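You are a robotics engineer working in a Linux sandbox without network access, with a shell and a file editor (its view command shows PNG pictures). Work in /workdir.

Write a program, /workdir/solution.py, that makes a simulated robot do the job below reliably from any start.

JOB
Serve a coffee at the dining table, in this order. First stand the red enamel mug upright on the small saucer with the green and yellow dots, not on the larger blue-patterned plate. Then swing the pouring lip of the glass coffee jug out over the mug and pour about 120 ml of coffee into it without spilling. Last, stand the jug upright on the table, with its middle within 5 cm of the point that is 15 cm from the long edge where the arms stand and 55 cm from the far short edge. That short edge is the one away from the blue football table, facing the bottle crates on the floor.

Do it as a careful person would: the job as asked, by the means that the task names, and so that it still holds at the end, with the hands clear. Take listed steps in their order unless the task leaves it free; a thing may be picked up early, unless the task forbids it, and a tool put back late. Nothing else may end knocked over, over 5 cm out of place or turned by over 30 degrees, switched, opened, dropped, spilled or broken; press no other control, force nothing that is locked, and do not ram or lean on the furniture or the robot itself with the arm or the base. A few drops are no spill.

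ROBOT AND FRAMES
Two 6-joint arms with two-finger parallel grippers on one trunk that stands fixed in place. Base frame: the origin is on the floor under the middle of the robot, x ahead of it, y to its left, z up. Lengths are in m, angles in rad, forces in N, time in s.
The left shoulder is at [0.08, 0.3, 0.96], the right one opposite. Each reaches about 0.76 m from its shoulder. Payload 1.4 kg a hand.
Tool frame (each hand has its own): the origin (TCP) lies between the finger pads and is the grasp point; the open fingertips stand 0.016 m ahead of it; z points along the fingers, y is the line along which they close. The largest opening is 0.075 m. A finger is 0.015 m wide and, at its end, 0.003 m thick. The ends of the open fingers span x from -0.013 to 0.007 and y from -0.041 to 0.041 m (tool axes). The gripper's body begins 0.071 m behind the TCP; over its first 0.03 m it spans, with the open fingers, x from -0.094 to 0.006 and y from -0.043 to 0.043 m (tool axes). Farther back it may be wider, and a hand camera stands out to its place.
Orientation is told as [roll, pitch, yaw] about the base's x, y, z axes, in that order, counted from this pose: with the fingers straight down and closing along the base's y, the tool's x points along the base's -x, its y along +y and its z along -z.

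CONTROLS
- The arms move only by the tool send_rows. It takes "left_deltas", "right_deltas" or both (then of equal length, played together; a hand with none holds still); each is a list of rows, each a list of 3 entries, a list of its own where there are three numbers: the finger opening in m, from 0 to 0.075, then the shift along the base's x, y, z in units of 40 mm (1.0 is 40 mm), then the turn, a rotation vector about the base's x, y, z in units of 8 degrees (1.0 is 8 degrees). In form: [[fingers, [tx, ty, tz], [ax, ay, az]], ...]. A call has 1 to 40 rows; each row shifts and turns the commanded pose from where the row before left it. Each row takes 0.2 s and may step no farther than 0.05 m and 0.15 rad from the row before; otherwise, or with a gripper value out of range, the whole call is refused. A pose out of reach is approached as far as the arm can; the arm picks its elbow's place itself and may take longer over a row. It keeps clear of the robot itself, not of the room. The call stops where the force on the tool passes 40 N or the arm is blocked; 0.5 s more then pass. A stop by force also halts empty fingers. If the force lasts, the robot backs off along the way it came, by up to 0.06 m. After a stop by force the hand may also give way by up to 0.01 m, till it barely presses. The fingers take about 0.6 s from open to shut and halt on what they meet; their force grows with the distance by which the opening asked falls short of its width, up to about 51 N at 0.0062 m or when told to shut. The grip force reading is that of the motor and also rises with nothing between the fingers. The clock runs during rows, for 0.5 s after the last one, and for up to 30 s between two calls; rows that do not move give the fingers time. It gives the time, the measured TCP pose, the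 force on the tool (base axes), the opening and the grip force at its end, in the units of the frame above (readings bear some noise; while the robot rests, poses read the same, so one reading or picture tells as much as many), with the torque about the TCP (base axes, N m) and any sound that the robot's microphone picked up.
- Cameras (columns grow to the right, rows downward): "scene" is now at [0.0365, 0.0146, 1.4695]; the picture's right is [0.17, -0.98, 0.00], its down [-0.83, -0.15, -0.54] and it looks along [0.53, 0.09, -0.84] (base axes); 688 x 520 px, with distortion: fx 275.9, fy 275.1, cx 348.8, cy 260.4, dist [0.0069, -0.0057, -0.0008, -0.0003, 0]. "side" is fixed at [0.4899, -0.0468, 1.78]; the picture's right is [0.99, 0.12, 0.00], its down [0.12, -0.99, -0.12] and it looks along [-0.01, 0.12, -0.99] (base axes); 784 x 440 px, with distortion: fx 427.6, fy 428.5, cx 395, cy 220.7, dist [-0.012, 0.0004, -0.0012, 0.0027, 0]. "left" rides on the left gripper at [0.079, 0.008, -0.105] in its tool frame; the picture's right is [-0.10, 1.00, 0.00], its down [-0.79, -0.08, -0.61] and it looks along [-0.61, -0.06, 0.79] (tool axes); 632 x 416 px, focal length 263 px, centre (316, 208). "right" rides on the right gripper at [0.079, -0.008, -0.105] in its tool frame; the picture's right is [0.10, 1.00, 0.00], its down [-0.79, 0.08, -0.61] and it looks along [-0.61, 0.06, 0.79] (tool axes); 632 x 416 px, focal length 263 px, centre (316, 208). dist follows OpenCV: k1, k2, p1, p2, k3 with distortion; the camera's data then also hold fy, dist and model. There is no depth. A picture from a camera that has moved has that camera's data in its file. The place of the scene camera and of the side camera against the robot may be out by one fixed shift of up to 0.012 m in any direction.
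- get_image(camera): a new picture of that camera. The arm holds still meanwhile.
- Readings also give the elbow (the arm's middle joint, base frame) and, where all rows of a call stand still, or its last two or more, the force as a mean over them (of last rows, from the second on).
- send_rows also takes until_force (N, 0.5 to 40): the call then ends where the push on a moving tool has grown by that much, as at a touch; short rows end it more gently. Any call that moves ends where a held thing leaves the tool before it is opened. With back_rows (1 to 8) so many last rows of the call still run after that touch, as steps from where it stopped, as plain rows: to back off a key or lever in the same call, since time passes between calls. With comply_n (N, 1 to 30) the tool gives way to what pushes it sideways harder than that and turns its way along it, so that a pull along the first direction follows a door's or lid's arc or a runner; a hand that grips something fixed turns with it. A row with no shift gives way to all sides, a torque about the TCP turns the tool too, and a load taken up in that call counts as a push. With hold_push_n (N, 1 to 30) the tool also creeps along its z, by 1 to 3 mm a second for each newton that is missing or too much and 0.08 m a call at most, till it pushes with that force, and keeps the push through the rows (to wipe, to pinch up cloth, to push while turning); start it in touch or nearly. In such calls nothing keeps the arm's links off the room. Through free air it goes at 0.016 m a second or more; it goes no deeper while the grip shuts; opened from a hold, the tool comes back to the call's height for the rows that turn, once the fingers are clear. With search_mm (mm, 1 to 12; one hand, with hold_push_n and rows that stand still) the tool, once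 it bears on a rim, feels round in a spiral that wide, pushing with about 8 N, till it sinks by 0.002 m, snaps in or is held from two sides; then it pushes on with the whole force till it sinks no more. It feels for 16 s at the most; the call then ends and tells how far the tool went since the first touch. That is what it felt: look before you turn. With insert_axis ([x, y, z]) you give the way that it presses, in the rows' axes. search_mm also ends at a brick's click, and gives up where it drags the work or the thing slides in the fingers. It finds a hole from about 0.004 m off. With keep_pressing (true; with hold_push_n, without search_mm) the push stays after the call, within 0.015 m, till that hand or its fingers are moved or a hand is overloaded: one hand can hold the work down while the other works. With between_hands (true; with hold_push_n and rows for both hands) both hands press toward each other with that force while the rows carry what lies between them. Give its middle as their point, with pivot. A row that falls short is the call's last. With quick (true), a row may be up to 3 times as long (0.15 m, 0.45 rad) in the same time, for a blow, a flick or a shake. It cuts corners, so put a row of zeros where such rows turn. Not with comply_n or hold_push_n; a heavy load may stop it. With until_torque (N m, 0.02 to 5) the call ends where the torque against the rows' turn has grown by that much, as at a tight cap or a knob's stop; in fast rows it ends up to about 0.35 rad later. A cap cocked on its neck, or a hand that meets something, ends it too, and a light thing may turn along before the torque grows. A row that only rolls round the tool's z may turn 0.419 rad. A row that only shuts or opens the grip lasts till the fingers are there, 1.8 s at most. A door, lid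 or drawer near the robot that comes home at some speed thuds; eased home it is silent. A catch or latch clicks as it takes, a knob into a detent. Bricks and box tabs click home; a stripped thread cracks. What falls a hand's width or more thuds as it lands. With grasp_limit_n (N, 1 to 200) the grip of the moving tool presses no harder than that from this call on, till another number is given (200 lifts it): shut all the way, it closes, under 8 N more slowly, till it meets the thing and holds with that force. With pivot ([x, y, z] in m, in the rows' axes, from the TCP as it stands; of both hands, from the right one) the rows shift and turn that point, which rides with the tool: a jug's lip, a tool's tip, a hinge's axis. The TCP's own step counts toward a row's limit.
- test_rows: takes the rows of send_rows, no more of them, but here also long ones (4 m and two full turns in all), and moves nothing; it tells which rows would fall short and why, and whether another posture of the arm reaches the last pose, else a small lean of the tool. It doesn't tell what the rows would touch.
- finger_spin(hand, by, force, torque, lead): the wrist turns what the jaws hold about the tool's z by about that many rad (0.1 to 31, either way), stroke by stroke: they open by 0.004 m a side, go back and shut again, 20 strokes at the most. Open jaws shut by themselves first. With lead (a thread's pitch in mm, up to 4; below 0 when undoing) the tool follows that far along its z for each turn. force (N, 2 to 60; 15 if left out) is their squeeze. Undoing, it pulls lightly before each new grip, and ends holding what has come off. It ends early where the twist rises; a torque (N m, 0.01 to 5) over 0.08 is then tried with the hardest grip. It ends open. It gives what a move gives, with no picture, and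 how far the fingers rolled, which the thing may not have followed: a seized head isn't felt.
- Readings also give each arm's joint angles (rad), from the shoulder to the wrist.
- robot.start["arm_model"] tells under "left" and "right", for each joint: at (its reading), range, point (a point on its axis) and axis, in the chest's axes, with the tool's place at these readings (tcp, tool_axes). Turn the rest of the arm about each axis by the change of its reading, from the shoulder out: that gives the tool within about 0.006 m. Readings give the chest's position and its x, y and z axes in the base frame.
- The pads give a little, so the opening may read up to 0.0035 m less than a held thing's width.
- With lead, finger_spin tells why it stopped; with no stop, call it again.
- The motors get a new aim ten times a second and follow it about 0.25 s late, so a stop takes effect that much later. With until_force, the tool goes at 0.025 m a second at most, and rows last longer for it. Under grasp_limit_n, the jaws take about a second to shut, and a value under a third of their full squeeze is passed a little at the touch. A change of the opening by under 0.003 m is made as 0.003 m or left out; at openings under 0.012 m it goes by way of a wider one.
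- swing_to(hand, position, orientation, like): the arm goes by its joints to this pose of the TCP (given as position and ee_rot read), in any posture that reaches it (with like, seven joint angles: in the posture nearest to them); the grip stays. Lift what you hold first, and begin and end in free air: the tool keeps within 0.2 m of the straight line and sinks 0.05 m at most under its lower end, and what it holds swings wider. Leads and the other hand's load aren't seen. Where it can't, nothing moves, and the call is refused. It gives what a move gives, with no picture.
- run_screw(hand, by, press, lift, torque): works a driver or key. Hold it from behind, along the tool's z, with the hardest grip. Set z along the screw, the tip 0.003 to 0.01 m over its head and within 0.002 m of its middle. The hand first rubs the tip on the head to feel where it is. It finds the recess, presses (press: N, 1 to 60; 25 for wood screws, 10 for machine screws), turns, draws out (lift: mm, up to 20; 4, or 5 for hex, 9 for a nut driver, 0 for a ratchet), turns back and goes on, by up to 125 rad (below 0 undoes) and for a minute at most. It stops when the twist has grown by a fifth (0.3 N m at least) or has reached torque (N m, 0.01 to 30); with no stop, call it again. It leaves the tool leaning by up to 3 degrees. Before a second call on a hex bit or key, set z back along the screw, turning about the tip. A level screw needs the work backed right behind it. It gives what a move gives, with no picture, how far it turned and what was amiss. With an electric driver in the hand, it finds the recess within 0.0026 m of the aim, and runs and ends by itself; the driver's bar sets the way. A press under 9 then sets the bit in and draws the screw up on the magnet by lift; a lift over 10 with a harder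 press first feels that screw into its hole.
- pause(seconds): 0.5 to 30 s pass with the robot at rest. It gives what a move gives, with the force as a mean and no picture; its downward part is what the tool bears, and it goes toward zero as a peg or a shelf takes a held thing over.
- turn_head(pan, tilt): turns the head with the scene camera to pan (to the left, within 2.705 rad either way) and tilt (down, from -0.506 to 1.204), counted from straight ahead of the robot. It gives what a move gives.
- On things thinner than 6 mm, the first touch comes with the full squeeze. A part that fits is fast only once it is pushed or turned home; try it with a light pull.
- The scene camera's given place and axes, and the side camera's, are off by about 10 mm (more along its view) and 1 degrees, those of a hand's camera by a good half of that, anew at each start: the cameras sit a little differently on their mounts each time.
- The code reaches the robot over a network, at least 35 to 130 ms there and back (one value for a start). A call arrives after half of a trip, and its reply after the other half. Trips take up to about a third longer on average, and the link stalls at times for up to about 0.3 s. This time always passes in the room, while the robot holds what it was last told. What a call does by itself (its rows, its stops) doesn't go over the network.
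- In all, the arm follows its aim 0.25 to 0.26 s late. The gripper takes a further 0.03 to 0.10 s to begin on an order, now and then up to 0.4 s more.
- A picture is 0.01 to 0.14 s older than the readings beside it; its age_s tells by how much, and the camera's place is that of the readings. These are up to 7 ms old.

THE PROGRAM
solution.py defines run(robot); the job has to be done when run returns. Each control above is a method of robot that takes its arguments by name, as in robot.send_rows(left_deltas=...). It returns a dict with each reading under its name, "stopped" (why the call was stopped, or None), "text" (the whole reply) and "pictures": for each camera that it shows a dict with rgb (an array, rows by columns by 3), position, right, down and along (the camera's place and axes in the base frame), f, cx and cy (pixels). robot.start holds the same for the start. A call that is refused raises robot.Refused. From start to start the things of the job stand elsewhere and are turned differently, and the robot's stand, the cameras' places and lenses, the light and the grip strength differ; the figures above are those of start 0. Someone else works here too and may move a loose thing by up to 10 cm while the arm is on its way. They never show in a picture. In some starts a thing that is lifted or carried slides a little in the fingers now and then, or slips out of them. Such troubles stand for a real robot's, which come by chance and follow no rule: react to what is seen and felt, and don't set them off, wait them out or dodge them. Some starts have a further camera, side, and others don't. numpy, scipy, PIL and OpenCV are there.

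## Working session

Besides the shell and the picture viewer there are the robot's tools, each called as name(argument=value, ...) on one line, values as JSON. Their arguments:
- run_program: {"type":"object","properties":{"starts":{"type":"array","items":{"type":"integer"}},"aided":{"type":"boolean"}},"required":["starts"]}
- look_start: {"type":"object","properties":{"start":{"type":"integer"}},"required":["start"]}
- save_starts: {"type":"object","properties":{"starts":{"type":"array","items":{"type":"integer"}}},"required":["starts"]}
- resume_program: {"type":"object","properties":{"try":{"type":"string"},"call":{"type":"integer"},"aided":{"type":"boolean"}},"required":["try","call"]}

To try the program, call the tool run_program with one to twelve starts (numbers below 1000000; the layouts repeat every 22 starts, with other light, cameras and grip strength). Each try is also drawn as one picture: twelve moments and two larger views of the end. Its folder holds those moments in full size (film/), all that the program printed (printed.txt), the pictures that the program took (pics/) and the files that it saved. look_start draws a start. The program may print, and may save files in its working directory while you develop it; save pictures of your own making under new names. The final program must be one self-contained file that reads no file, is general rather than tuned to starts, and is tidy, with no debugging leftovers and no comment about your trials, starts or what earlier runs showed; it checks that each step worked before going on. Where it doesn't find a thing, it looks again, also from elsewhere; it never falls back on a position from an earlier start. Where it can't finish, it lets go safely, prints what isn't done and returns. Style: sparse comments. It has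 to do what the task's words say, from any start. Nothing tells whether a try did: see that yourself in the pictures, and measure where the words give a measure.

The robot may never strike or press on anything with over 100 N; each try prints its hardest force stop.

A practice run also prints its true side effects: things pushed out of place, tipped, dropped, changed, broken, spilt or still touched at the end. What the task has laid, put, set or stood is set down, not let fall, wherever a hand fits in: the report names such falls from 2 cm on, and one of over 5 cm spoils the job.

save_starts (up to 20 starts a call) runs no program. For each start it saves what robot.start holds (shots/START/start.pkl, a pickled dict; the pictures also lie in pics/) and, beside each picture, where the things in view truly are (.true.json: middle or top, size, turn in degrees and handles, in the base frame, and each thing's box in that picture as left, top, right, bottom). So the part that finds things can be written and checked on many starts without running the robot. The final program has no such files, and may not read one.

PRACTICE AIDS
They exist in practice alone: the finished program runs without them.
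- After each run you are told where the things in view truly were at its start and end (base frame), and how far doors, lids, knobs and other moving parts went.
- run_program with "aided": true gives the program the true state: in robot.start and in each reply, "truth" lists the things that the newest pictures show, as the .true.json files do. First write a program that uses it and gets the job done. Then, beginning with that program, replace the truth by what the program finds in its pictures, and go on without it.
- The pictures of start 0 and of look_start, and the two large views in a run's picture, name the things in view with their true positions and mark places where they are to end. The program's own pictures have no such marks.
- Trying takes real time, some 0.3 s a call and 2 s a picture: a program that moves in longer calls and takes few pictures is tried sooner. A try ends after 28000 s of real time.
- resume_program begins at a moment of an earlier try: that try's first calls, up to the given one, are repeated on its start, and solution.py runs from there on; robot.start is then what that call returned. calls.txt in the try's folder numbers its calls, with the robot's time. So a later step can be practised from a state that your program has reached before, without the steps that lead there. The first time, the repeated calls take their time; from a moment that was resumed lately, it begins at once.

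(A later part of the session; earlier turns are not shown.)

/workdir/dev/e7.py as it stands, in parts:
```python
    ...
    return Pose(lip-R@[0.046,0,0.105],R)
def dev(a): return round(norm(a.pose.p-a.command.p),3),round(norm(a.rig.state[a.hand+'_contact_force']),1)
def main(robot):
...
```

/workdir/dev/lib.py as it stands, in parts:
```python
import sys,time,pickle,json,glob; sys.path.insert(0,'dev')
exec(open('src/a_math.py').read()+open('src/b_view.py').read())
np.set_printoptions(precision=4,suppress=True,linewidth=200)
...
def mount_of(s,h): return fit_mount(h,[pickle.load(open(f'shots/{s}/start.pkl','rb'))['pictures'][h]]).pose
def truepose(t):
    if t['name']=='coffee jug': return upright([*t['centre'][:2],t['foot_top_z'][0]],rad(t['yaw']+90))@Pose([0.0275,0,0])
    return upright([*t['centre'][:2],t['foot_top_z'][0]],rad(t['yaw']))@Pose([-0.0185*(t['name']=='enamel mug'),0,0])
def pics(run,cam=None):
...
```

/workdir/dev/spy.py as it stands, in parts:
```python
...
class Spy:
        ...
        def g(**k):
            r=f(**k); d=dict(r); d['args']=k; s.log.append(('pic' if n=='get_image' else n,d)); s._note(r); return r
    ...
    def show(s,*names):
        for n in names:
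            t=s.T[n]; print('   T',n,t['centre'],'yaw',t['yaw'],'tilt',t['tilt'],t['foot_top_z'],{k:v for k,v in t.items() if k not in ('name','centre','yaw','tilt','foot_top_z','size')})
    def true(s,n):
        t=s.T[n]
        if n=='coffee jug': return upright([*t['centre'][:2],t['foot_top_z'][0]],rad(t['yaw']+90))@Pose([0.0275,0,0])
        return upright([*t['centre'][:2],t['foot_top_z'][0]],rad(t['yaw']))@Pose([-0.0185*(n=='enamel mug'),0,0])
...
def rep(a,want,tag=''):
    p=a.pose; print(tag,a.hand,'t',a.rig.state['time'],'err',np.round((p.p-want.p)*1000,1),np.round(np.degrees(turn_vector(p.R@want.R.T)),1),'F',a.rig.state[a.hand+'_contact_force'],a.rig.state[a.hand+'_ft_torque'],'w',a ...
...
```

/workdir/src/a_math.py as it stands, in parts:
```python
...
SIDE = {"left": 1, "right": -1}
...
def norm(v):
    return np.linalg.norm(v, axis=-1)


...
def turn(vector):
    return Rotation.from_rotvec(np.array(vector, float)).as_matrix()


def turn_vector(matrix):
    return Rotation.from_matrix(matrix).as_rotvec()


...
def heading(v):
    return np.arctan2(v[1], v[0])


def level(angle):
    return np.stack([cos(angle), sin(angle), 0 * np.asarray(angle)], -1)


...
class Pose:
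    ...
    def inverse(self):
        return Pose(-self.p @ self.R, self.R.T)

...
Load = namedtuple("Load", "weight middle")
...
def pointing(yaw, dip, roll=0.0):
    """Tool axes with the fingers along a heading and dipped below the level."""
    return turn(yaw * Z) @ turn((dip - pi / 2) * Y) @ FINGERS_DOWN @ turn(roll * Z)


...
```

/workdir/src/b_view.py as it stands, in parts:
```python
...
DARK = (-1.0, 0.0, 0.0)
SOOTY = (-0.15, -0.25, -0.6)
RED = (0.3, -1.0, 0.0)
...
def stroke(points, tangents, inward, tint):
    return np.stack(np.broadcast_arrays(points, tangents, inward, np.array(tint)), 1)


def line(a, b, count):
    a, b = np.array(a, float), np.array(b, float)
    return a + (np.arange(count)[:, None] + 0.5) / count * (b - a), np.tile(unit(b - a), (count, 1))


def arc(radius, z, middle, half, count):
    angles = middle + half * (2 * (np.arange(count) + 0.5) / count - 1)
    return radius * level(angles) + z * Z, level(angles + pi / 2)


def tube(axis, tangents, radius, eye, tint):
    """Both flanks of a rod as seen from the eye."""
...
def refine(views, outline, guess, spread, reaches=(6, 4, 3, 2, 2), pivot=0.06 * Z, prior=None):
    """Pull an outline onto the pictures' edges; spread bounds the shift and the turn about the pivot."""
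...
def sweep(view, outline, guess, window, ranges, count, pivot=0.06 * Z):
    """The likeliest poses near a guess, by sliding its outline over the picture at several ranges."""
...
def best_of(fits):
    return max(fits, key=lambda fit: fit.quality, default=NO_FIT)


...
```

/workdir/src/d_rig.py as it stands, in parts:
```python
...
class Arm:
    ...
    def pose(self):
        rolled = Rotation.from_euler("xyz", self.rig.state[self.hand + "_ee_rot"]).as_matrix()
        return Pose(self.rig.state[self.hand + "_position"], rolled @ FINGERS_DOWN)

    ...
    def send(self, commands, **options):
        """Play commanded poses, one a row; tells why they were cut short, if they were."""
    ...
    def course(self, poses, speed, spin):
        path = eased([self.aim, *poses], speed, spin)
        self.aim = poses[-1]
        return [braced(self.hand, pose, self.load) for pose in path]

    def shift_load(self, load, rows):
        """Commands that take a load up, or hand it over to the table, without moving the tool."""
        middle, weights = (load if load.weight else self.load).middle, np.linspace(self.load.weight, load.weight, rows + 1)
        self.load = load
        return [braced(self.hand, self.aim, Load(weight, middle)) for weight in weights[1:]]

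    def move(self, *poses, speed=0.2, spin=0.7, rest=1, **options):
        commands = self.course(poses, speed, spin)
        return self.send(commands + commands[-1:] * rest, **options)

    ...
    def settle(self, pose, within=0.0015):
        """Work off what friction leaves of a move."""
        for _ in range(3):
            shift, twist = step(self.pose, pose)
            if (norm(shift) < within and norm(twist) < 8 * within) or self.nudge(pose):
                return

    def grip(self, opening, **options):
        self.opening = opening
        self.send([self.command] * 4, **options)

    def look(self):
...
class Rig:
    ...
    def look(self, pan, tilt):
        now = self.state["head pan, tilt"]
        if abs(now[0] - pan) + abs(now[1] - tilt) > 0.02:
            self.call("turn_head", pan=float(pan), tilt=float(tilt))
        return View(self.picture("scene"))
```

```bash
cd /workdir && cat > src/c_things.py <<'E'

# ---------------------------------------------------------------- the things
# Each has its origin under its middle. The mug's handle points along x, the jug's along -x.

TABLE_Z = 0.76
MUG_RIM, MUG_TOP = 0.0394, 0.0783
JUG_LIP = np.array([0.046, 0, 0.105])
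JUG_MIDDLE = 0.04 * Z
ROD, ROD_Z, ROD_END = 0.0072, 0.0945, -0.1019


def mug_outline(eye):
    facing, wall = heading(eye), line(0.012 * Z, 0.06 * Z, 8)
    return np.vstack([tube(*arc(MUG_RIM, MUG_TOP, facing, pi, 36), 0.0022, eye, DARK),
                      tube(*wall, np.interp(wall[0][:, 2], [0.01, 0.07], [0.0368, 0.0397]), eye, RED),
                      stroke(*arc(0.0376, 0.002, facing, 1.0, 14), Z, RED)])


def jug_body(eye):
    facing, near = heading(eye), np.arccos(min(0.0502 / np.hypot(*eye[:2]), 1)) - 0.25
    belly = line(0.01 * Z, 0.04 * Z, 5)
    return np.vstack([stroke(*arc(0.0502, 0.0863, facing, near, 16), Z, SOOTY),
                      stroke(*arc(0.0502, 0.1013, facing, near, 16), -Z, SOOTY),
                      stroke(*arc(0.0502, 0.0863, facing + pi, 1.0, 12), Z, DARK),
                      stroke(*arc(0.0511, 0.1011, facing + pi, 1.2, 16), -Z, DARK),
                      tube(*line(0.0863 * Z, 0.1013 * Z, 2), 0.0502, eye, DARK),
                      tube(*belly, np.interp(belly[0][:, 2], [0.01, 0.04], [0.0488, 0.0559]), eye, DARK),
                      stroke(*arc(0.0457, 0.003, facing, 0.9, 10), Z, DARK)])


def jug_handle(eye):
    x, z = ROD_END + 0.016, ROD_Z - 0.016
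    points, tangents = (part[:, [0, 2, 1]] for part in arc(0.016, 0, 0.75 * pi, pi / 4, 4))
    return np.vstack([tube(*line((-0.056, 0, ROD_Z), (x, 0, ROD_Z), 6), ROD, eye, DARK),
                      tube(points + [x, 0, z], tangents, ROD, eye, DARK),
                      tube(*line((ROD_END, 0, z), (ROD_END, 0, 0.029), 8), ROD, eye, DARK)])


def jug_outline(eye):
    return np.vstack([jug_body(eye), jug_handle(eye)])

E
echo 'cd /workdir; cat src/a_math.py src/b_view.py src/c_things.py src/d_rig.py dev/spy.py dev/kinx.py dev/$1.py > solution.py' > mk
sed -i "s#open('src/b_view.py').read())#open('src/b_view.py').read()+open('src/c_things.py').read())#" dev/lib.py
python3 - <<'E' > dev/mounts1.txt
exec(open('dev/lib.py').read())
print('MOUNTS=',{h:(mount_of(1,h).p.tolist(),turn_vector(mount_of(1,h).R).tolist()) for h in SIDE})
E
cat dev/mounts1.txt > dev/e7.py; cat >> dev/e7.py <<'E'
def pourpose(P,az,th,h=0.045,back=0.02):
    R=turn(az*Z)@turn(th*Y); lip=P+h*Z-back*level(az)
    return Pose(lip-R@[0.046,0,0.105],R)
def dev(a): return float(round(norm(a.pose.p-a.command.p),3)),float(round(norm(a.rig.state[a.hand+'_contact_force']),1))
def gripA(dip,psi): return Pose([-0.0805,0,0.0945],turn(dip*X)@pointing(-pi/2,0,-pi/2)@turn(-psi*Y))@Pose(-0.002*Z)
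def see(a,J,wide=True):
    v=a.look(); sp=[.04]*3+[.1]*3
    f=best_of([refine([v],jug_outline,g,sp) for g in ([J]+(sweep(v,jug_outline,J,40,np.arange(-.02,.021,.01),5) if wide else []))])
    rel=f.pose.inverse@v.hand; print('   see q',round(f.quality,2),'tool in jug',rel.p,rel.up,rel.R[:,1]); return f.pose
def main(robot):
    rig=Rig(robot); L,Rt=rig.left,rig.right
    for a in (L,Rt): a.mount=Pose(MOUNTS[a.hand][0],turn(MOUNTS[a.hand][1]))
    L.look(); M,J=[robot.true(n) for n in ('enamel mug','coffee jug')]
    G=gripA(rad(12),rad(25)); g=J@G; print(G.p,G.up)
    Rt.opening=0.04
    print(Rt.move(Pose([0.46,-0.3,0.92],pointing(0.3,rad(35),-1.0)),g@Pose(-0.06*Z))); J=see(Rt,J)
    Rt.settle(J@G@Pose(-0.03*Z)); J=see(Rt,J)
    Rt.settle(J@G); rep(Rt,J@G,'at jug'); J=see(Rt,J); robot.show('coffee jug')
    Rt.grip(0); rep(Rt,g,'shut'); J=see(Rt,J); robot.show('coffee jug')
    G=J.inverse@Rt.pose; g=Rt.pose
    load=Load(8.5,G.inverse(0.04*Z)); up=g+0.05*Z
    print(Rt.send(Rt.shift_load(load,5)+Rt.course([Rt.aim+0.05*Z],0.05,0.3))); rep(Rt,up,'up'); print(dev(Rt)); see(Rt,Rt.pose@G.inverse); robot.show('coffee jug')
    print('calls',len(robot.log)-1)
    az=rad(68); rim=M(0.0805*Z)
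    a=pourpose(rim,az,0,0.11,0.1)@G; b=pourpose(rim,az,rad(30),0.065,0.03)@G
    print(Rt.move(a,b,speed=0.08,spin=0.25)); rep(Rt,b,'30'); print(dev(Rt)); Rt.settle(b,0.003); rep(Rt,b,'30'); print(dev(Rt)); see(Rt,Rt.pose@G.inverse); L.look(); robot.show('coffee jug','enamel mug')
    print('calls',len(robot.log)-1)
E
./mk e7
```

```text
(no output)
```

resume_program(try="007_start1", call=17, aided=true)

```text
start 1: the program ran to its end; ended at 39 s after 17 calls; force stops 0; side effects: coffee maker jug is still touched; picture: runs/017_start1/film.png
truly, at the start (base frame, m): enamel mug middle [0.534, 0.272, 0.799], turned 64.0 degrees; painted saucer middle [0.551, 0.085, 0.772], turned -96.0 degrees; coffee jug middle [0.558, -0.121, 0.812], turned -1.0 degrees; dining table top [0.9, -0.05, 0.76], turned 0.0 degrees; four-six domino middle [0.623, -0.425, 0.765], turned 146.0 degrees; blank-one domino middle [0.628, -0.506, 0.765], turned -111.0 degrees; six-six domino middle [0.702, -0.414, 0.765], turned -169.0 degrees; one-three domino middle [0.71, -0.498, 0.765], turned 95.0 degrees; green chilli sauce bottle middle [0.781, 0.28, 0.837], turned -90.0 degrees; one-two domino middle [0.636, -0.586, 0.765], turned 72.0 degrees; blank-two domino middle [0.785, -0.418, 0.765], turned 143.0 degrees; blue-rimmed glass middle [0.725, 0.57, 0.818], turned 10.0 degrees; two-five domino middle [0.713, -0.583, 0.765], turned 116.0 degrees
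truly, at the end (base frame, m): enamel mug middle [0.568, 0.093, 0.807], turned 42.0 degrees; painted saucer middle [0.551, 0.085, 0.772], turned -96.0 degrees; coffee jug middle [0.566, -0.12, 0.826], turned 0.0 degrees; dining table top [0.9, -0.05, 0.76], turned 0.0 degrees; four-six domino middle [0.623, -0.425, 0.765], turned 146.0 degrees; six-six domino middle [0.702, -0.414, 0.765], turned -169.0 degrees; palm basket middle [0.781, 0.05, 0.796], turned 0.0 degrees; tostada middle [0.781, 0.05, 0.783], turned 180.0 degrees; tostada middle [0.781, 0.05, 0.779], turned 0.0 degrees; tostada middle [0.781, 0.05, 0.775], turned 36.0 degrees; tostada middle [0.781, 0.05, 0.771], turned -144.0 degrees; tostada middle [0.781, 0.05, 0.767], turned 144.0 degrees; green chilli sauce bottle middle [0.781, 0.28, 0.837], turned -90.0 degrees; blank-two domino middle [0.785, -0.418, 0.765], turned 143.0 degrees; blank-one domino middle [0.628, -0.506, 0.765], turned -111.0 degrees; one-three domino middle [0.71, -0.498, 0.765], turned 95.0 degrees
[-0.0813  0.0018  0.0949] [ 0.4226 -0.8865 -0.1884]
None
   see q 0.57 tool in jug [-0.1094  0.0476  0.0969] [ 0.4207 -0.8683 -0.2628] [ 0.0168  0.297  -0.9547]
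   see q 0.6 tool in jug [-0.1065  0.0408  0.0974] [ 0.4389 -0.8783 -0.1898] [ 0.0576  0.2382 -0.9695]
at jug right t 33.3 err [-0.   0.6 -1.7] [-0.2 -0.1  0.3] F [-1.0, -0.5, 1.1] [0.0, -0.02, -0.02] w 0.0399 0.0 slack 0.13
   see q 0.49 tool in jug [-0.0827  0.0015  0.094 ] [ 0.431  -0.8841 -0.1805] [ 0.0087  0.2041 -0.9789]
   T coffee jug [0.558, -0.121, 0.812] yaw -1.0 tilt 0 [0.76, 0.865] {}
shut right t 35.1 err [-6.   6.9 13.4] [-2.1 -3.3 -0. ] F [0.0, -1.2, 0.9] [0.31, 0.08, -0.08] w 0.016 52.6 slack 0.17
   see q 0.49 tool in jug [-0.08    0.0009  0.0941] [ 0.4319 -0.8813 -0.1916] [ 0.0211  0.2223 -0.9748]
   T coffee jug [0.558, -0.121, 0.813] yaw 0.0 tilt 0 [0.76, 0.866] {}
right hand out of reach, approached as far as the arm can
up right t 37.0 err [  2.3   0.9 -44.4] [-0.4 -0.8  0.2] F [-1.1, -1.3, -9.5] [-0.24, -0.06, 0.01] w 0.016 53.4 slack 0.31
(0.0, 9.7)
   see q 0.49 tool in jug [-0.0795  0.0008  0.0942] [ 0.4306 -0.8819 -0.1917] [ 0.0245  0.2238 -0.9743]
   T coffee jug [0.559, -0.121, 0.814] yaw 0.0 tilt 1 [0.759, 0.869] {}
calls 13
right hand out of reach, approached as far as the arm can
30 right t 38.0 err [  53.3 -113.   -89.6] [ 25.  -10.1  21.6] F [-1.2, -1.0, -9.7] [-0.31, -0.17, 0.02] w 0.016 53.0 slack 0.53
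(0.0, 9.8)
30 right t 38.8 err [  56.9 -111.7  -81.1] [ 24.8 -11.3  21.7] F [-0.6, 0.0, -9.4] [-0.37, -0.07, -0.01] w 0.016 53.5 slack 0.53
(0.0, 9.4)
   see q 0.5 tool in jug [-0.0794  0.0008  0.0943] [ 0.4318 -0.8818 -0.1897] [ 0.0249  0.2219 -0.9747]
   T coffee jug [0.566, -0.12, 0.826] yaw 0.0 tilt 2 [0.77, 0.882] {}
   T enamel mug [0.568, 0.093, 0.807] yaw 42.0 tilt 0 [0.768, 0.846] {}
calls 17
```

```bash
cd /workdir; ls; ls src dev runs; cat mk; cat src/a_math.py
```

```text
dev
kin.py
mk
pics
runs
shots
solution.py
src
start0
summ.py
v
dev:
base.py
data.py
e1.py
e2.py
e3.py
e4.py
e5.py
e6.py
e7.py
feas.py
feas2.py
feas3.py
feas4.py
feas5.py
feas6.py
fing.py
kinx.py
layouts.json
lib.py
logt.py
mont.py
mounts.pkl
mounts1.txt
mounts2.pkl
shape.py
spy.py
t_mount.py
zoom.py

runs:
003_start1
004_start1
005_start0
005_start2
005_start3
006_start10
006_start11
006_start13
006_start17
006_start19
006_start2
006_start20
006_start3
006_start4
006_start5
006_start6
006_start9
007_start1
008_start1
009_start1
010_start1
011_start1
012_start1
013_start1
014_start1
015_start4
016_start1
017_start1

src:
a_math.py
b_view.py
c_things.py
d_rig.py
cd /workdir; cat src/a_math.py src/b_view.py src/c_things.py src/d_rig.py dev/spy.py dev/kinx.py dev/$1.py > solution.py
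"""Serve a coffee: mug onto the saucer, 120 ml into the mug, jug to its place.

The arms' readings are degrees off, so every grasp is steered by outlines of the things,
fitted in the hand cameras. The amount is read from the coffee's level in the mug.
"""
from collections import namedtuple

import cv2
import numpy as np
from numpy import cos, pi, radians as rad, sin
from scipy.spatial.transform import Rotation

X, Y, Z = np.eye(3)
SIDE = {"left": 1, "right": -1}
OPEN = 0.075


class Trouble(Exception):
    """A step that cannot be finished."""


# ---------------------------------------------------------------- geometry

def norm(v):
    return np.linalg.norm(v, axis=-1)


def unit(v):
    return np.asarray(v, float) / np.maximum(norm(v), 1e-12)[..., None]


def turn(vector):
    return Rotation.from_rotvec(np.array(vector, float)).as_matrix()


def turn_vector(matrix):
    return Rotation.from_matrix(matrix).as_rotvec()


def wrap(angle):
    return (angle + pi) % (2 * pi) - pi


def heading(v):
    return np.arctan2(v[1], v[0])


def level(angle):
    return np.stack([cos(angle), sin(angle), 0 * np.asarray(angle)], -1)


def between(a, b):
    """The shortest turn that takes direction a to direction b."""
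    axis = np.cross(a, b)
    return turn(unit(axis) * np.arctan2(norm(axis), a @ b))


class Pose:
    def __init__(self, p=(0, 0, 0), R=np.eye(3)):
        self.p, self.R = np.array(p, float), R

    def __call__(self, points):
        return np.asarray(points) @ self.R.T + self.p

    def __matmul__(self, other):
        return Pose(self(other.p), self.R @ other.R)

    def __add__(self, shift):
        return Pose(self.p + shift, self.R)

    @property
    def inverse(self):
        return Pose(-self.p @ self.R, self.R.T)

    @property
    def up(self):
        return self.R[:, 2]

    @property
    def yaw(self):
        return heading(self.R[:, 0])

    def turned(self, matrix, about):
        return Pose(about + matrix @ (self.p - about), matrix @ self.R)


def upright(p, yaw=0.0):
    return Pose(p, turn(yaw * Z))


# ---------------------------------------------------------------- the arms' reach and sag

FINGERS_DOWN = np.diag([-1.0, 1.0, -1.0])
JOINT_LOW = np.array([-2.58, -1.53, 0.04, -1.53, 0.04, -2.05])
JOINT_HIGH = np.array([3.01, 2.05, 3.05, 1.53, 3.10, 2.05])
STIFFNESS = np.array([80, 80, 80, 13, 13, 13])
SHOULDER = np.array([0.06, -0.3, 0.96])
UPPER_ARM, FOREARM, WRIST = 0.264, 0.2522, 0.074
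HAND = np.array([0.044, 0, 0.1663])

Load = namedtuple("Load", "weight middle")
NO_LOAD = Load(0.0, 0 * Z)


def pointing(yaw, dip, roll=0.0):
    """Tool axes with the fingers along a heading and dipped below the level."""
    return turn(yaw * Z) @ turn((dip - pi / 2) * Y) @ FINGERS_DOWN @ turn(roll * Z)


def bearing(hand, p):
    return heading(p - SHOULDER * [1, -SIDE[hand], 1])


def as_right(hand, pose):
    mirror = np.diag([1.0, -SIDE[hand], 1.0])
    return Pose(mirror @ pose.p, mirror @ pose.R @ mirror)


def joints_for(pose):
    """The right arm's joint angles at a tool pose, and how much farther it could stretch."""
    R, wrist = pose.R, pose(-HAND) - SHOULDER
    swing = heading(wrist)
    out, across = level(swing), level(swing + pi / 2)
    pitch = np.arctan2(R[:, 2] @ out, R[2, 2]) % (2 * pi)
    bend = -np.arcsin(np.clip(R[:, 2] @ across, -1, 1))
    hinge = cos(pitch) * out - sin(pitch) * Z
    roll = np.arctan2(-R[:, 1] @ hinge, R[:, 0] @ hinge)
    r, h = wrist @ out - 0.02 - WRIST * sin(pitch), wrist[2] - WRIST * cos(pitch)
    span = np.hypot(r, h)
    elbow = np.arccos(np.clip((span ** 2 - UPPER_ARM ** 2 - FOREARM ** 2) / (2 * UPPER_ARM * FOREARM), -1, 1))
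    lift = np.arctan2(r, h) - np.arctan2(FOREARM * sin(elbow), UPPER_ARM + FOREARM * cos(elbow))
    angles = np.array([swing, lift, elbow + 0.24, pitch - lift - elbow - 0.24, bend + pi / 2, roll])
    return angles, UPPER_ARM + FOREARM - span


def chain(q):
    """The right arm's tool pose at these angles, with a point and the axis of each joint."""
    out, across = level(q[0]), level(q[0] + pi / 2)
    points = [SHOULDER, SHOULDER + 0.02 * out]
    for length, pitch in zip((UPPER_ARM, FOREARM, WRIST), np.cumsum(q[1:4]) - [0, 0.24, 0]):
        points.append(points[-1] + length * (sin(pitch) * out + cos(pitch) * Z))
    wrist = turn(q[0] * Z) @ turn(q[1:4].sum() * Y)
    R = wrist @ turn((q[4] - pi / 2) * X) @ turn(q[5] * Z)
    axes = [Z, across, across, across, wrist[:, 0], R[:, 2]]
    return Pose(points[-1] + R @ HAND, R), np.array(points + points[-1:]), np.array(axes)


def braced(hand, pose, load):
    """The pose to command so that the soft joints come to rest at `pose` under a load."""
    if not load.weight:
        return pose
    q = joints_for(as_right(hand, pose))[0]
    tool, points, axes = chain(q)
    middle = tool(load.middle * [1, -SIDE[hand], 1])
    sag = load.weight * np.cross(axes, middle - points)[:, 2] / STIFFNESS
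    return as_right(hand, chain(q + sag)[0] @ tool.inverse) @ pose


def slack(hand, pose):
    """How far the arm stays from its joint limits and its full stretch; below 0 is out of reach."""
    q, spare = joints_for(as_right(hand, pose))
    return min((q - JOINT_LOW).min(), (JOINT_HIGH - q).min(), 10 * spare)
```

```bash
cd /workdir; cat src/b_view.py src/c_things.py
```

```text
# ---------------------------------------------------------------- pictures and outlines

class View:
    """A picture with its camera's pose; `covered` marks what the camera's own hand hides."""

    def __init__(self, picture):
        self.focal = np.array([picture["f"], picture.get("fy", picture["f"])])
        self.centre = np.array([picture["cx"], picture["cy"]])
        rgb = np.ascontiguousarray(picture["rgb"])
        if picture.get("dist") is not None:
            lens = np.array([[self.focal[0], 0, self.centre[0]], [0, self.focal[1], self.centre[1]], Z])
            rgb = cv2.undistort(rgb, lens, np.asarray(picture["dist"], float))
        self.rgb = cv2.GaussianBlur(rgb.astype(np.float32), (0, 0), 0.6)
        axes = np.array([picture["right"], picture["down"], picture["along"]]).T
        self.pose = Pose(picture["position"], turn(turn_vector(axes)))
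        self.covered = np.ones(rgb.shape[:2], np.uint8)
        self.covered[3:-3, 3:-3] = 0

    def project(self, points):
        q = (points - self.pose.p) @ self.pose.R
        return q[..., :2] / np.maximum(q[..., 2:], 0.01) * self.focal + self.centre

    def ray(self, pixels):
        q = (np.asarray(pixels) - self.centre) / self.focal
        return q @ self.pose.R[:, :2].T + self.pose.up

    def at_height(self, pixels, z):
        ray = self.ray(pixels)
        return self.pose.p + ray * (z - self.pose.p[2]) / np.minimum(ray[..., 2:], -0.05)

    def colours(self, pixels, image=None):
        grid = pixels.reshape(len(pixels), -1, 2).astype(np.float32)
        image = self.rgb if image is None else image
        found = cv2.remap(image, grid, None, cv2.INTER_LINEAR, borderMode=cv2.BORDER_REPLICATE)
        return found.reshape(pixels.shape[:-1] + image.shape[2:])

    def shows(self, pixels):
        u, v = np.moveaxis(np.clip(np.rint(pixels), 0, np.array(self.covered.shape[::-1]) - 1).astype(int), -1, 0)
        return self.covered[v, u] == 0

    def cover(self, points):
        hull = cv2.convexHull(np.clip(self.project(points), -3000, 3000).astype(np.int32))
        cv2.fillConvexPoly(self.covered, hull, 1)
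        cv2.polylines(self.covered, [hull], True, 1, 5)


# An outline is an array of samples: point, tangent, inward direction, and the colour
# weights under which the inside is the brighter side.
DARK = (-1.0, 0.0, 0.0)
SOOTY = (-0.15, -0.25, -0.6)
RED = (0.3, -1.0, 0.0)
PALE = (0.0, 0.2, 0.8)


def stroke(points, tangents, inward, tint):
    return np.stack(np.broadcast_arrays(points, tangents, inward, np.array(tint)), 1)


def line(a, b, count):
    a, b = np.array(a, float), np.array(b, float)
    return a + (np.arange(count)[:, None] + 0.5) / count * (b - a), np.tile(unit(b - a), (count, 1))


def arc(radius, z, middle, half, count):
    angles = middle + half * (2 * (np.arange(count) + 0.5) / count - 1)
    return radius * level(angles) + z * Z, level(angles + pi / 2)


def tube(axis, tangents, radius, eye, tint):
    """Both flanks of a rod as seen from the eye."""
    sight = eye - axis
    square = sight - tangents * (sight * tangents).sum(1)[:, None]
    k = np.minimum(radius / norm(square), 0.9)[:, None]
    across, toward = unit(np.cross(tangents, square)), unit(square)
    radius = np.reshape(radius, (-1, 1))
    flanks = [s * across * np.sqrt(1 - k * k) + toward * k for s in (1, -1)]
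    return np.vstack([stroke(axis + radius * out, tangents, -out, tint) for out in flanks])


Trace = namedtuple("Trace", "points pixels normals tints")


def trace(view, outline, pose):
    """The visible samples of an outline in the picture, with their outward normals."""
    samples = outline(pose.inverse(view.pose.p))
    points = pose(samples[:, 0])
    pixels = view.project(points)
    along, inward = (view.project(points + 1e-4 * samples[:, i] @ pose.R.T) - pixels for i in (1, 2))
    normals = unit(along[:, ::-1] * [1, -1])
    normals *= -np.sign((normals * inward).sum(1))[:, None]
    keep = view.shows(pixels)
    return Trace(samples[keep, 0], pixels[keep], normals[keep], samples[keep, 3])


def find_edges(view, seen, reach):
    """For each sample, the best edge along its normal, and how far to trust it."""
    steps = np.arange(-reach - 1.5, reach + 1.6, 0.5)
    spots = seen.pixels[:, None] + steps[:, None] * seen.normals[:, None]
    along = seen.normals[:, None, ::-1] * [1, -1]
    rgb = sum(view.colours(spots + s * along) for s in (-1.2, 0, 1.2)) / 3
    value = (rgb * seen.tints[:, None]).sum(2) / (rgb.mean((1, 2))[:, None] + 25)
    drop, steps = value[:, :-4] - value[:, 4:], steps[2:-2]
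    peak = (drop[:, 1:-1] >= drop[:, :-2]) & (drop[:, 1:-1] > drop[:, 2:])
    merit = peak * np.minimum(drop[:, 1:-1], 0.3) * np.exp(-0.4 * (steps[1:-1] / reach) ** 2)
    best, row = merit.argmax(1) + 1, np.arange(len(drop))
    a, b, c = (drop[row, best + i] for i in (-1, 0, 1))
    offset = steps[best] + 0.25 * np.clip((a - c) / np.minimum(a - 2 * b + c, -1e-6), -1, 1)
    return seen.pixels + offset[:, None] * seen.normals, np.clip((merit.max(1) - 0.03) / 0.08, 0, 1)


Fit = namedtuple("Fit", "pose quality")
NO_FIT = Fit(None, 0.0)


def refine(views, outline, guess, spread, reaches=(6, 4, 3, 2, 2), pivot=0.06 * Z, prior=None):
    """Pull an outline onto the pictures' edges; spread bounds the shift and the turn about the pivot."""
    pose, prior, stiff = guess, prior or guess, 1 / np.asarray(spread) ** 2
    for reach in reaches:
        traces = [(view, trace(view, outline, pose)) for view in views]
        found = [(view, seen, *find_edges(view, seen, reach)) for view, seen in traces if len(seen.points) > 11]
        if not found:
            return NO_FIT
        for _ in range(4):
            rows, misses, middle = [], [], pose(pivot)
            for view, seen, edges, _ in found:
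                points = pose(seen.points)
                q = view.pose.inverse(points)
                scaled = seen.normals * view.focal / q[:, 2:]
                slope = np.c_[scaled, -(scaled * q[:, :2]).sum(1) / q[:, 2]] @ view.pose.R.T
                rows.append(np.c_[slope, np.cross(points - middle, slope)])
                misses.append(((edges - view.project(points)) * seen.normals).sum(1))
            rows, miss, trust = np.vstack(rows), np.concatenate(misses), np.concatenate([f[3] for f in found])
            weight = trust / (1 + (miss / (0.3 * reach)) ** 2)
            drift = np.r_[middle - prior(pivot), turn_vector(pose.R @ prior.R.T)]
            step = np.linalg.solve((rows.T * weight) @ rows + np.diag(stiff), rows.T @ (weight * miss) - stiff * drift)
            pose = pose.turned(turn(step[3:]), middle) + step[:3]
    return Fit(pose, float((trust * np.exp(-0.5 * (miss / 0.9) ** 2)).sum() / (len(miss) + 8)))


def sweep(view, outline, guess, window, ranges, count, pivot=0.06 * Z):
    """The likeliest poses near a guess, by sliding its outline over the picture at several ranges."""
    pad, tries = window + 6, []
    image = cv2.copyMakeBorder(cv2.GaussianBlur(view.rgb, (0, 0), 1.0), *[pad] * 4, cv2.BORDER_REPLICATE)
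    image /= cv2.blur(image.mean(2), (15, 15))[..., None] + 25
    planes, sight = {}, guess(pivot) - view.pose.p
    for extra in ranges:
        pose = guess + extra * unit(sight)
        seen = trace(view, outline, pose)
        if len(seen.points) < 12:
            continue
        score = np.zeros((2 * window + 1,) * 2, np.float32)
        for pixel, normal, tint in zip(seen.pixels, seen.normals, map(tuple, seen.tints)):
            if tint not in planes:
                planes[tint] = image @ np.float32(tint)
            inner, outer = (planes[tint][v:v + len(score), u:u + len(score)]
                            for u, v in np.rint(pixel + 6 + np.outer([-2, 2], normal)).astype(int))
            score += np.clip(inner - outer, -0.1, 0.25)
        for v, u in np.argwhere((score == cv2.dilate(score, np.ones((7, 7)))) & (score > 0.6 * score.max())):
            aim = view.ray(view.project(pose(pivot)) + [u - window, v - window])
            moved = pose.turned(between(sight, aim), view.pose.p)
            tries.append((score[v, u] / (len(seen.points) + 8), moved))
    return [pose for _, pose in sorted(tries, key=lambda t: -t[0])[:count]]


def best_of(fits):
    return max(fits, key=lambda fit: fit.quality, default=NO_FIT)


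# ---------------------------------------------------------------- the hand in its own camera

def finger_outline(width):
    edges = [((0.0068, 0.0032, 0.0126), (0.0072, 0.0074, -0.0126), 8, -Y),
             ((0.0072, 0.0074, -0.0126), (0.0075, 0.0144, -0.03), 6, -Y),
             ((0.0068, 0.0008, 0.0146), (0.0068, 0.0012, 0.0146), 2, -Z),
             ((0.0048, 0, 0.0146), (-0.0061, 0, 0.0137), 3, Y),
             ((-0.0061, 0, 0.0137), (-0.039, 0.0014, -0.025), 12, Y)]
    one = np.vstack([stroke(*line(a, b, count), inward, DARK) for a, b, count, inward in edges])
    one[:, 0, 1] += width / 2
    both = np.vstack([one, one * [1, -1, 1]])
    return lambda eye: both


def hand_solids(width):
    """Convex pieces of the gripper, in the tool frame."""
    finger = np.array([[0.007, 0, 0.015], [-0.007, 0, 0.015], [0.007, 0.003, 0.015], [0.008, 0, -0.06],
                       [0.008, 0.028, -0.055], [-0.07, 0, -0.06], [-0.07, 0.028, -0.06]]) + width / 2 * Y
    rail = [[x, y, z] for x in (0.006, -0.09) for y in (-0.07, 0.07) for z in (-0.058, -0.09)]
    return finger, finger * [1, -1, 1], np.array(rail)


def camera_mount(hand):
    right = unit([-0.0977 * SIDE[hand], 0.9952, 0])
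    down = unit(np.cross([-0.609, -0.0598 * SIDE[hand], 0.791], right))
    return Pose([0.0793, 0.0078 * SIDE[hand], -0.1044], np.array([right, down, np.cross(right, down)]).T)


def fit_mount(hand, pictures):
    """The camera's true pose on the hand, from pictures of the open fingers."""
    views, outline, stated = [View(picture) for picture in pictures], finger_outline(OPEN), camera_mount(hand)
    for view in views:
        view.pose = stated
    starts = [Pose(pose.p) for view in views
              for pose in sweep(view, outline, Pose(), 45, np.arange(-0.033, 0.034, 0.003), 3, pivot=0 * Z)]
    spread = [0.01] * 3 + [0.007] * 3
    fit = best_of([refine(views, outline, start, spread, pivot=0 * Z, prior=Pose()) for start in starts])
    return Fit(fit.pose and fit.pose.inverse @ stated, fit.quality)


# ---------------------------------------------------------------- the things
# Each has its origin under its middle. The mug's handle points along x, the jug's along -x.

TABLE_Z = 0.76
MUG_RIM, MUG_TOP = 0.0394, 0.0783
JUG_LIP = np.array([0.046, 0, 0.105])
JUG_MIDDLE = 0.04 * Z
ROD, ROD_Z, ROD_END = 0.0072, 0.0945, -0.1019


def mug_outline(eye):
    facing, wall = heading(eye), line(0.012 * Z, 0.06 * Z, 8)
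    return np.vstack([tube(*arc(MUG_RIM, MUG_TOP, facing, pi, 36), 0.0022, eye, DARK),
                      tube(*wall, np.interp(wall[0][:, 2], [0.01, 0.07], [0.0368, 0.0397]), eye, RED),
                      stroke(*arc(0.0376, 0.002, facing, 1.0, 14), Z, RED)])


def jug_body(eye):
    facing, near = heading(eye), np.arccos(min(0.0502 / np.hypot(*eye[:2]), 1)) - 0.25
    belly = line(0.01 * Z, 0.04 * Z, 5)
    return np.vstack([stroke(*arc(0.0502, 0.0863, facing, near, 16), Z, SOOTY),
                      stroke(*arc(0.0502, 0.1013, facing, near, 16), -Z, SOOTY),
                      stroke(*arc(0.0502, 0.0863, facing + pi, 1.0, 12), Z, DARK),
                      stroke(*arc(0.0511, 0.1011, facing + pi, 1.2, 16), -Z, DARK),
                      tube(*line(0.0863 * Z, 0.1013 * Z, 2), 0.0502, eye, DARK),
                      tube(*belly, np.interp(belly[0][:, 2], [0.01, 0.04], [0.0488, 0.0559]), eye, DARK),
                      stroke(*arc(0.0457, 0.003, facing, 0.9, 10), Z, DARK)])


def jug_handle(eye):
    x, z = ROD_END + 0.016, ROD_Z - 0.016
    points, tangents = (part[:, [0, 2, 1]] for part in arc(0.016, 0, 0.75 * pi, pi / 4, 4))
    return np.vstack([tube(*line((-0.056, 0, ROD_Z), (x, 0, ROD_Z), 6), ROD, eye, DARK),
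                      tube(points + [x, 0, z], tangents, ROD, eye, DARK),
                      tube(*line((ROD_END, 0, z), (ROD_END, 0, 0.029), 8), ROD, eye, DARK)])


def jug_outline(eye):
    return np.vstack([jug_body(eye), jug_handle(eye)])
```

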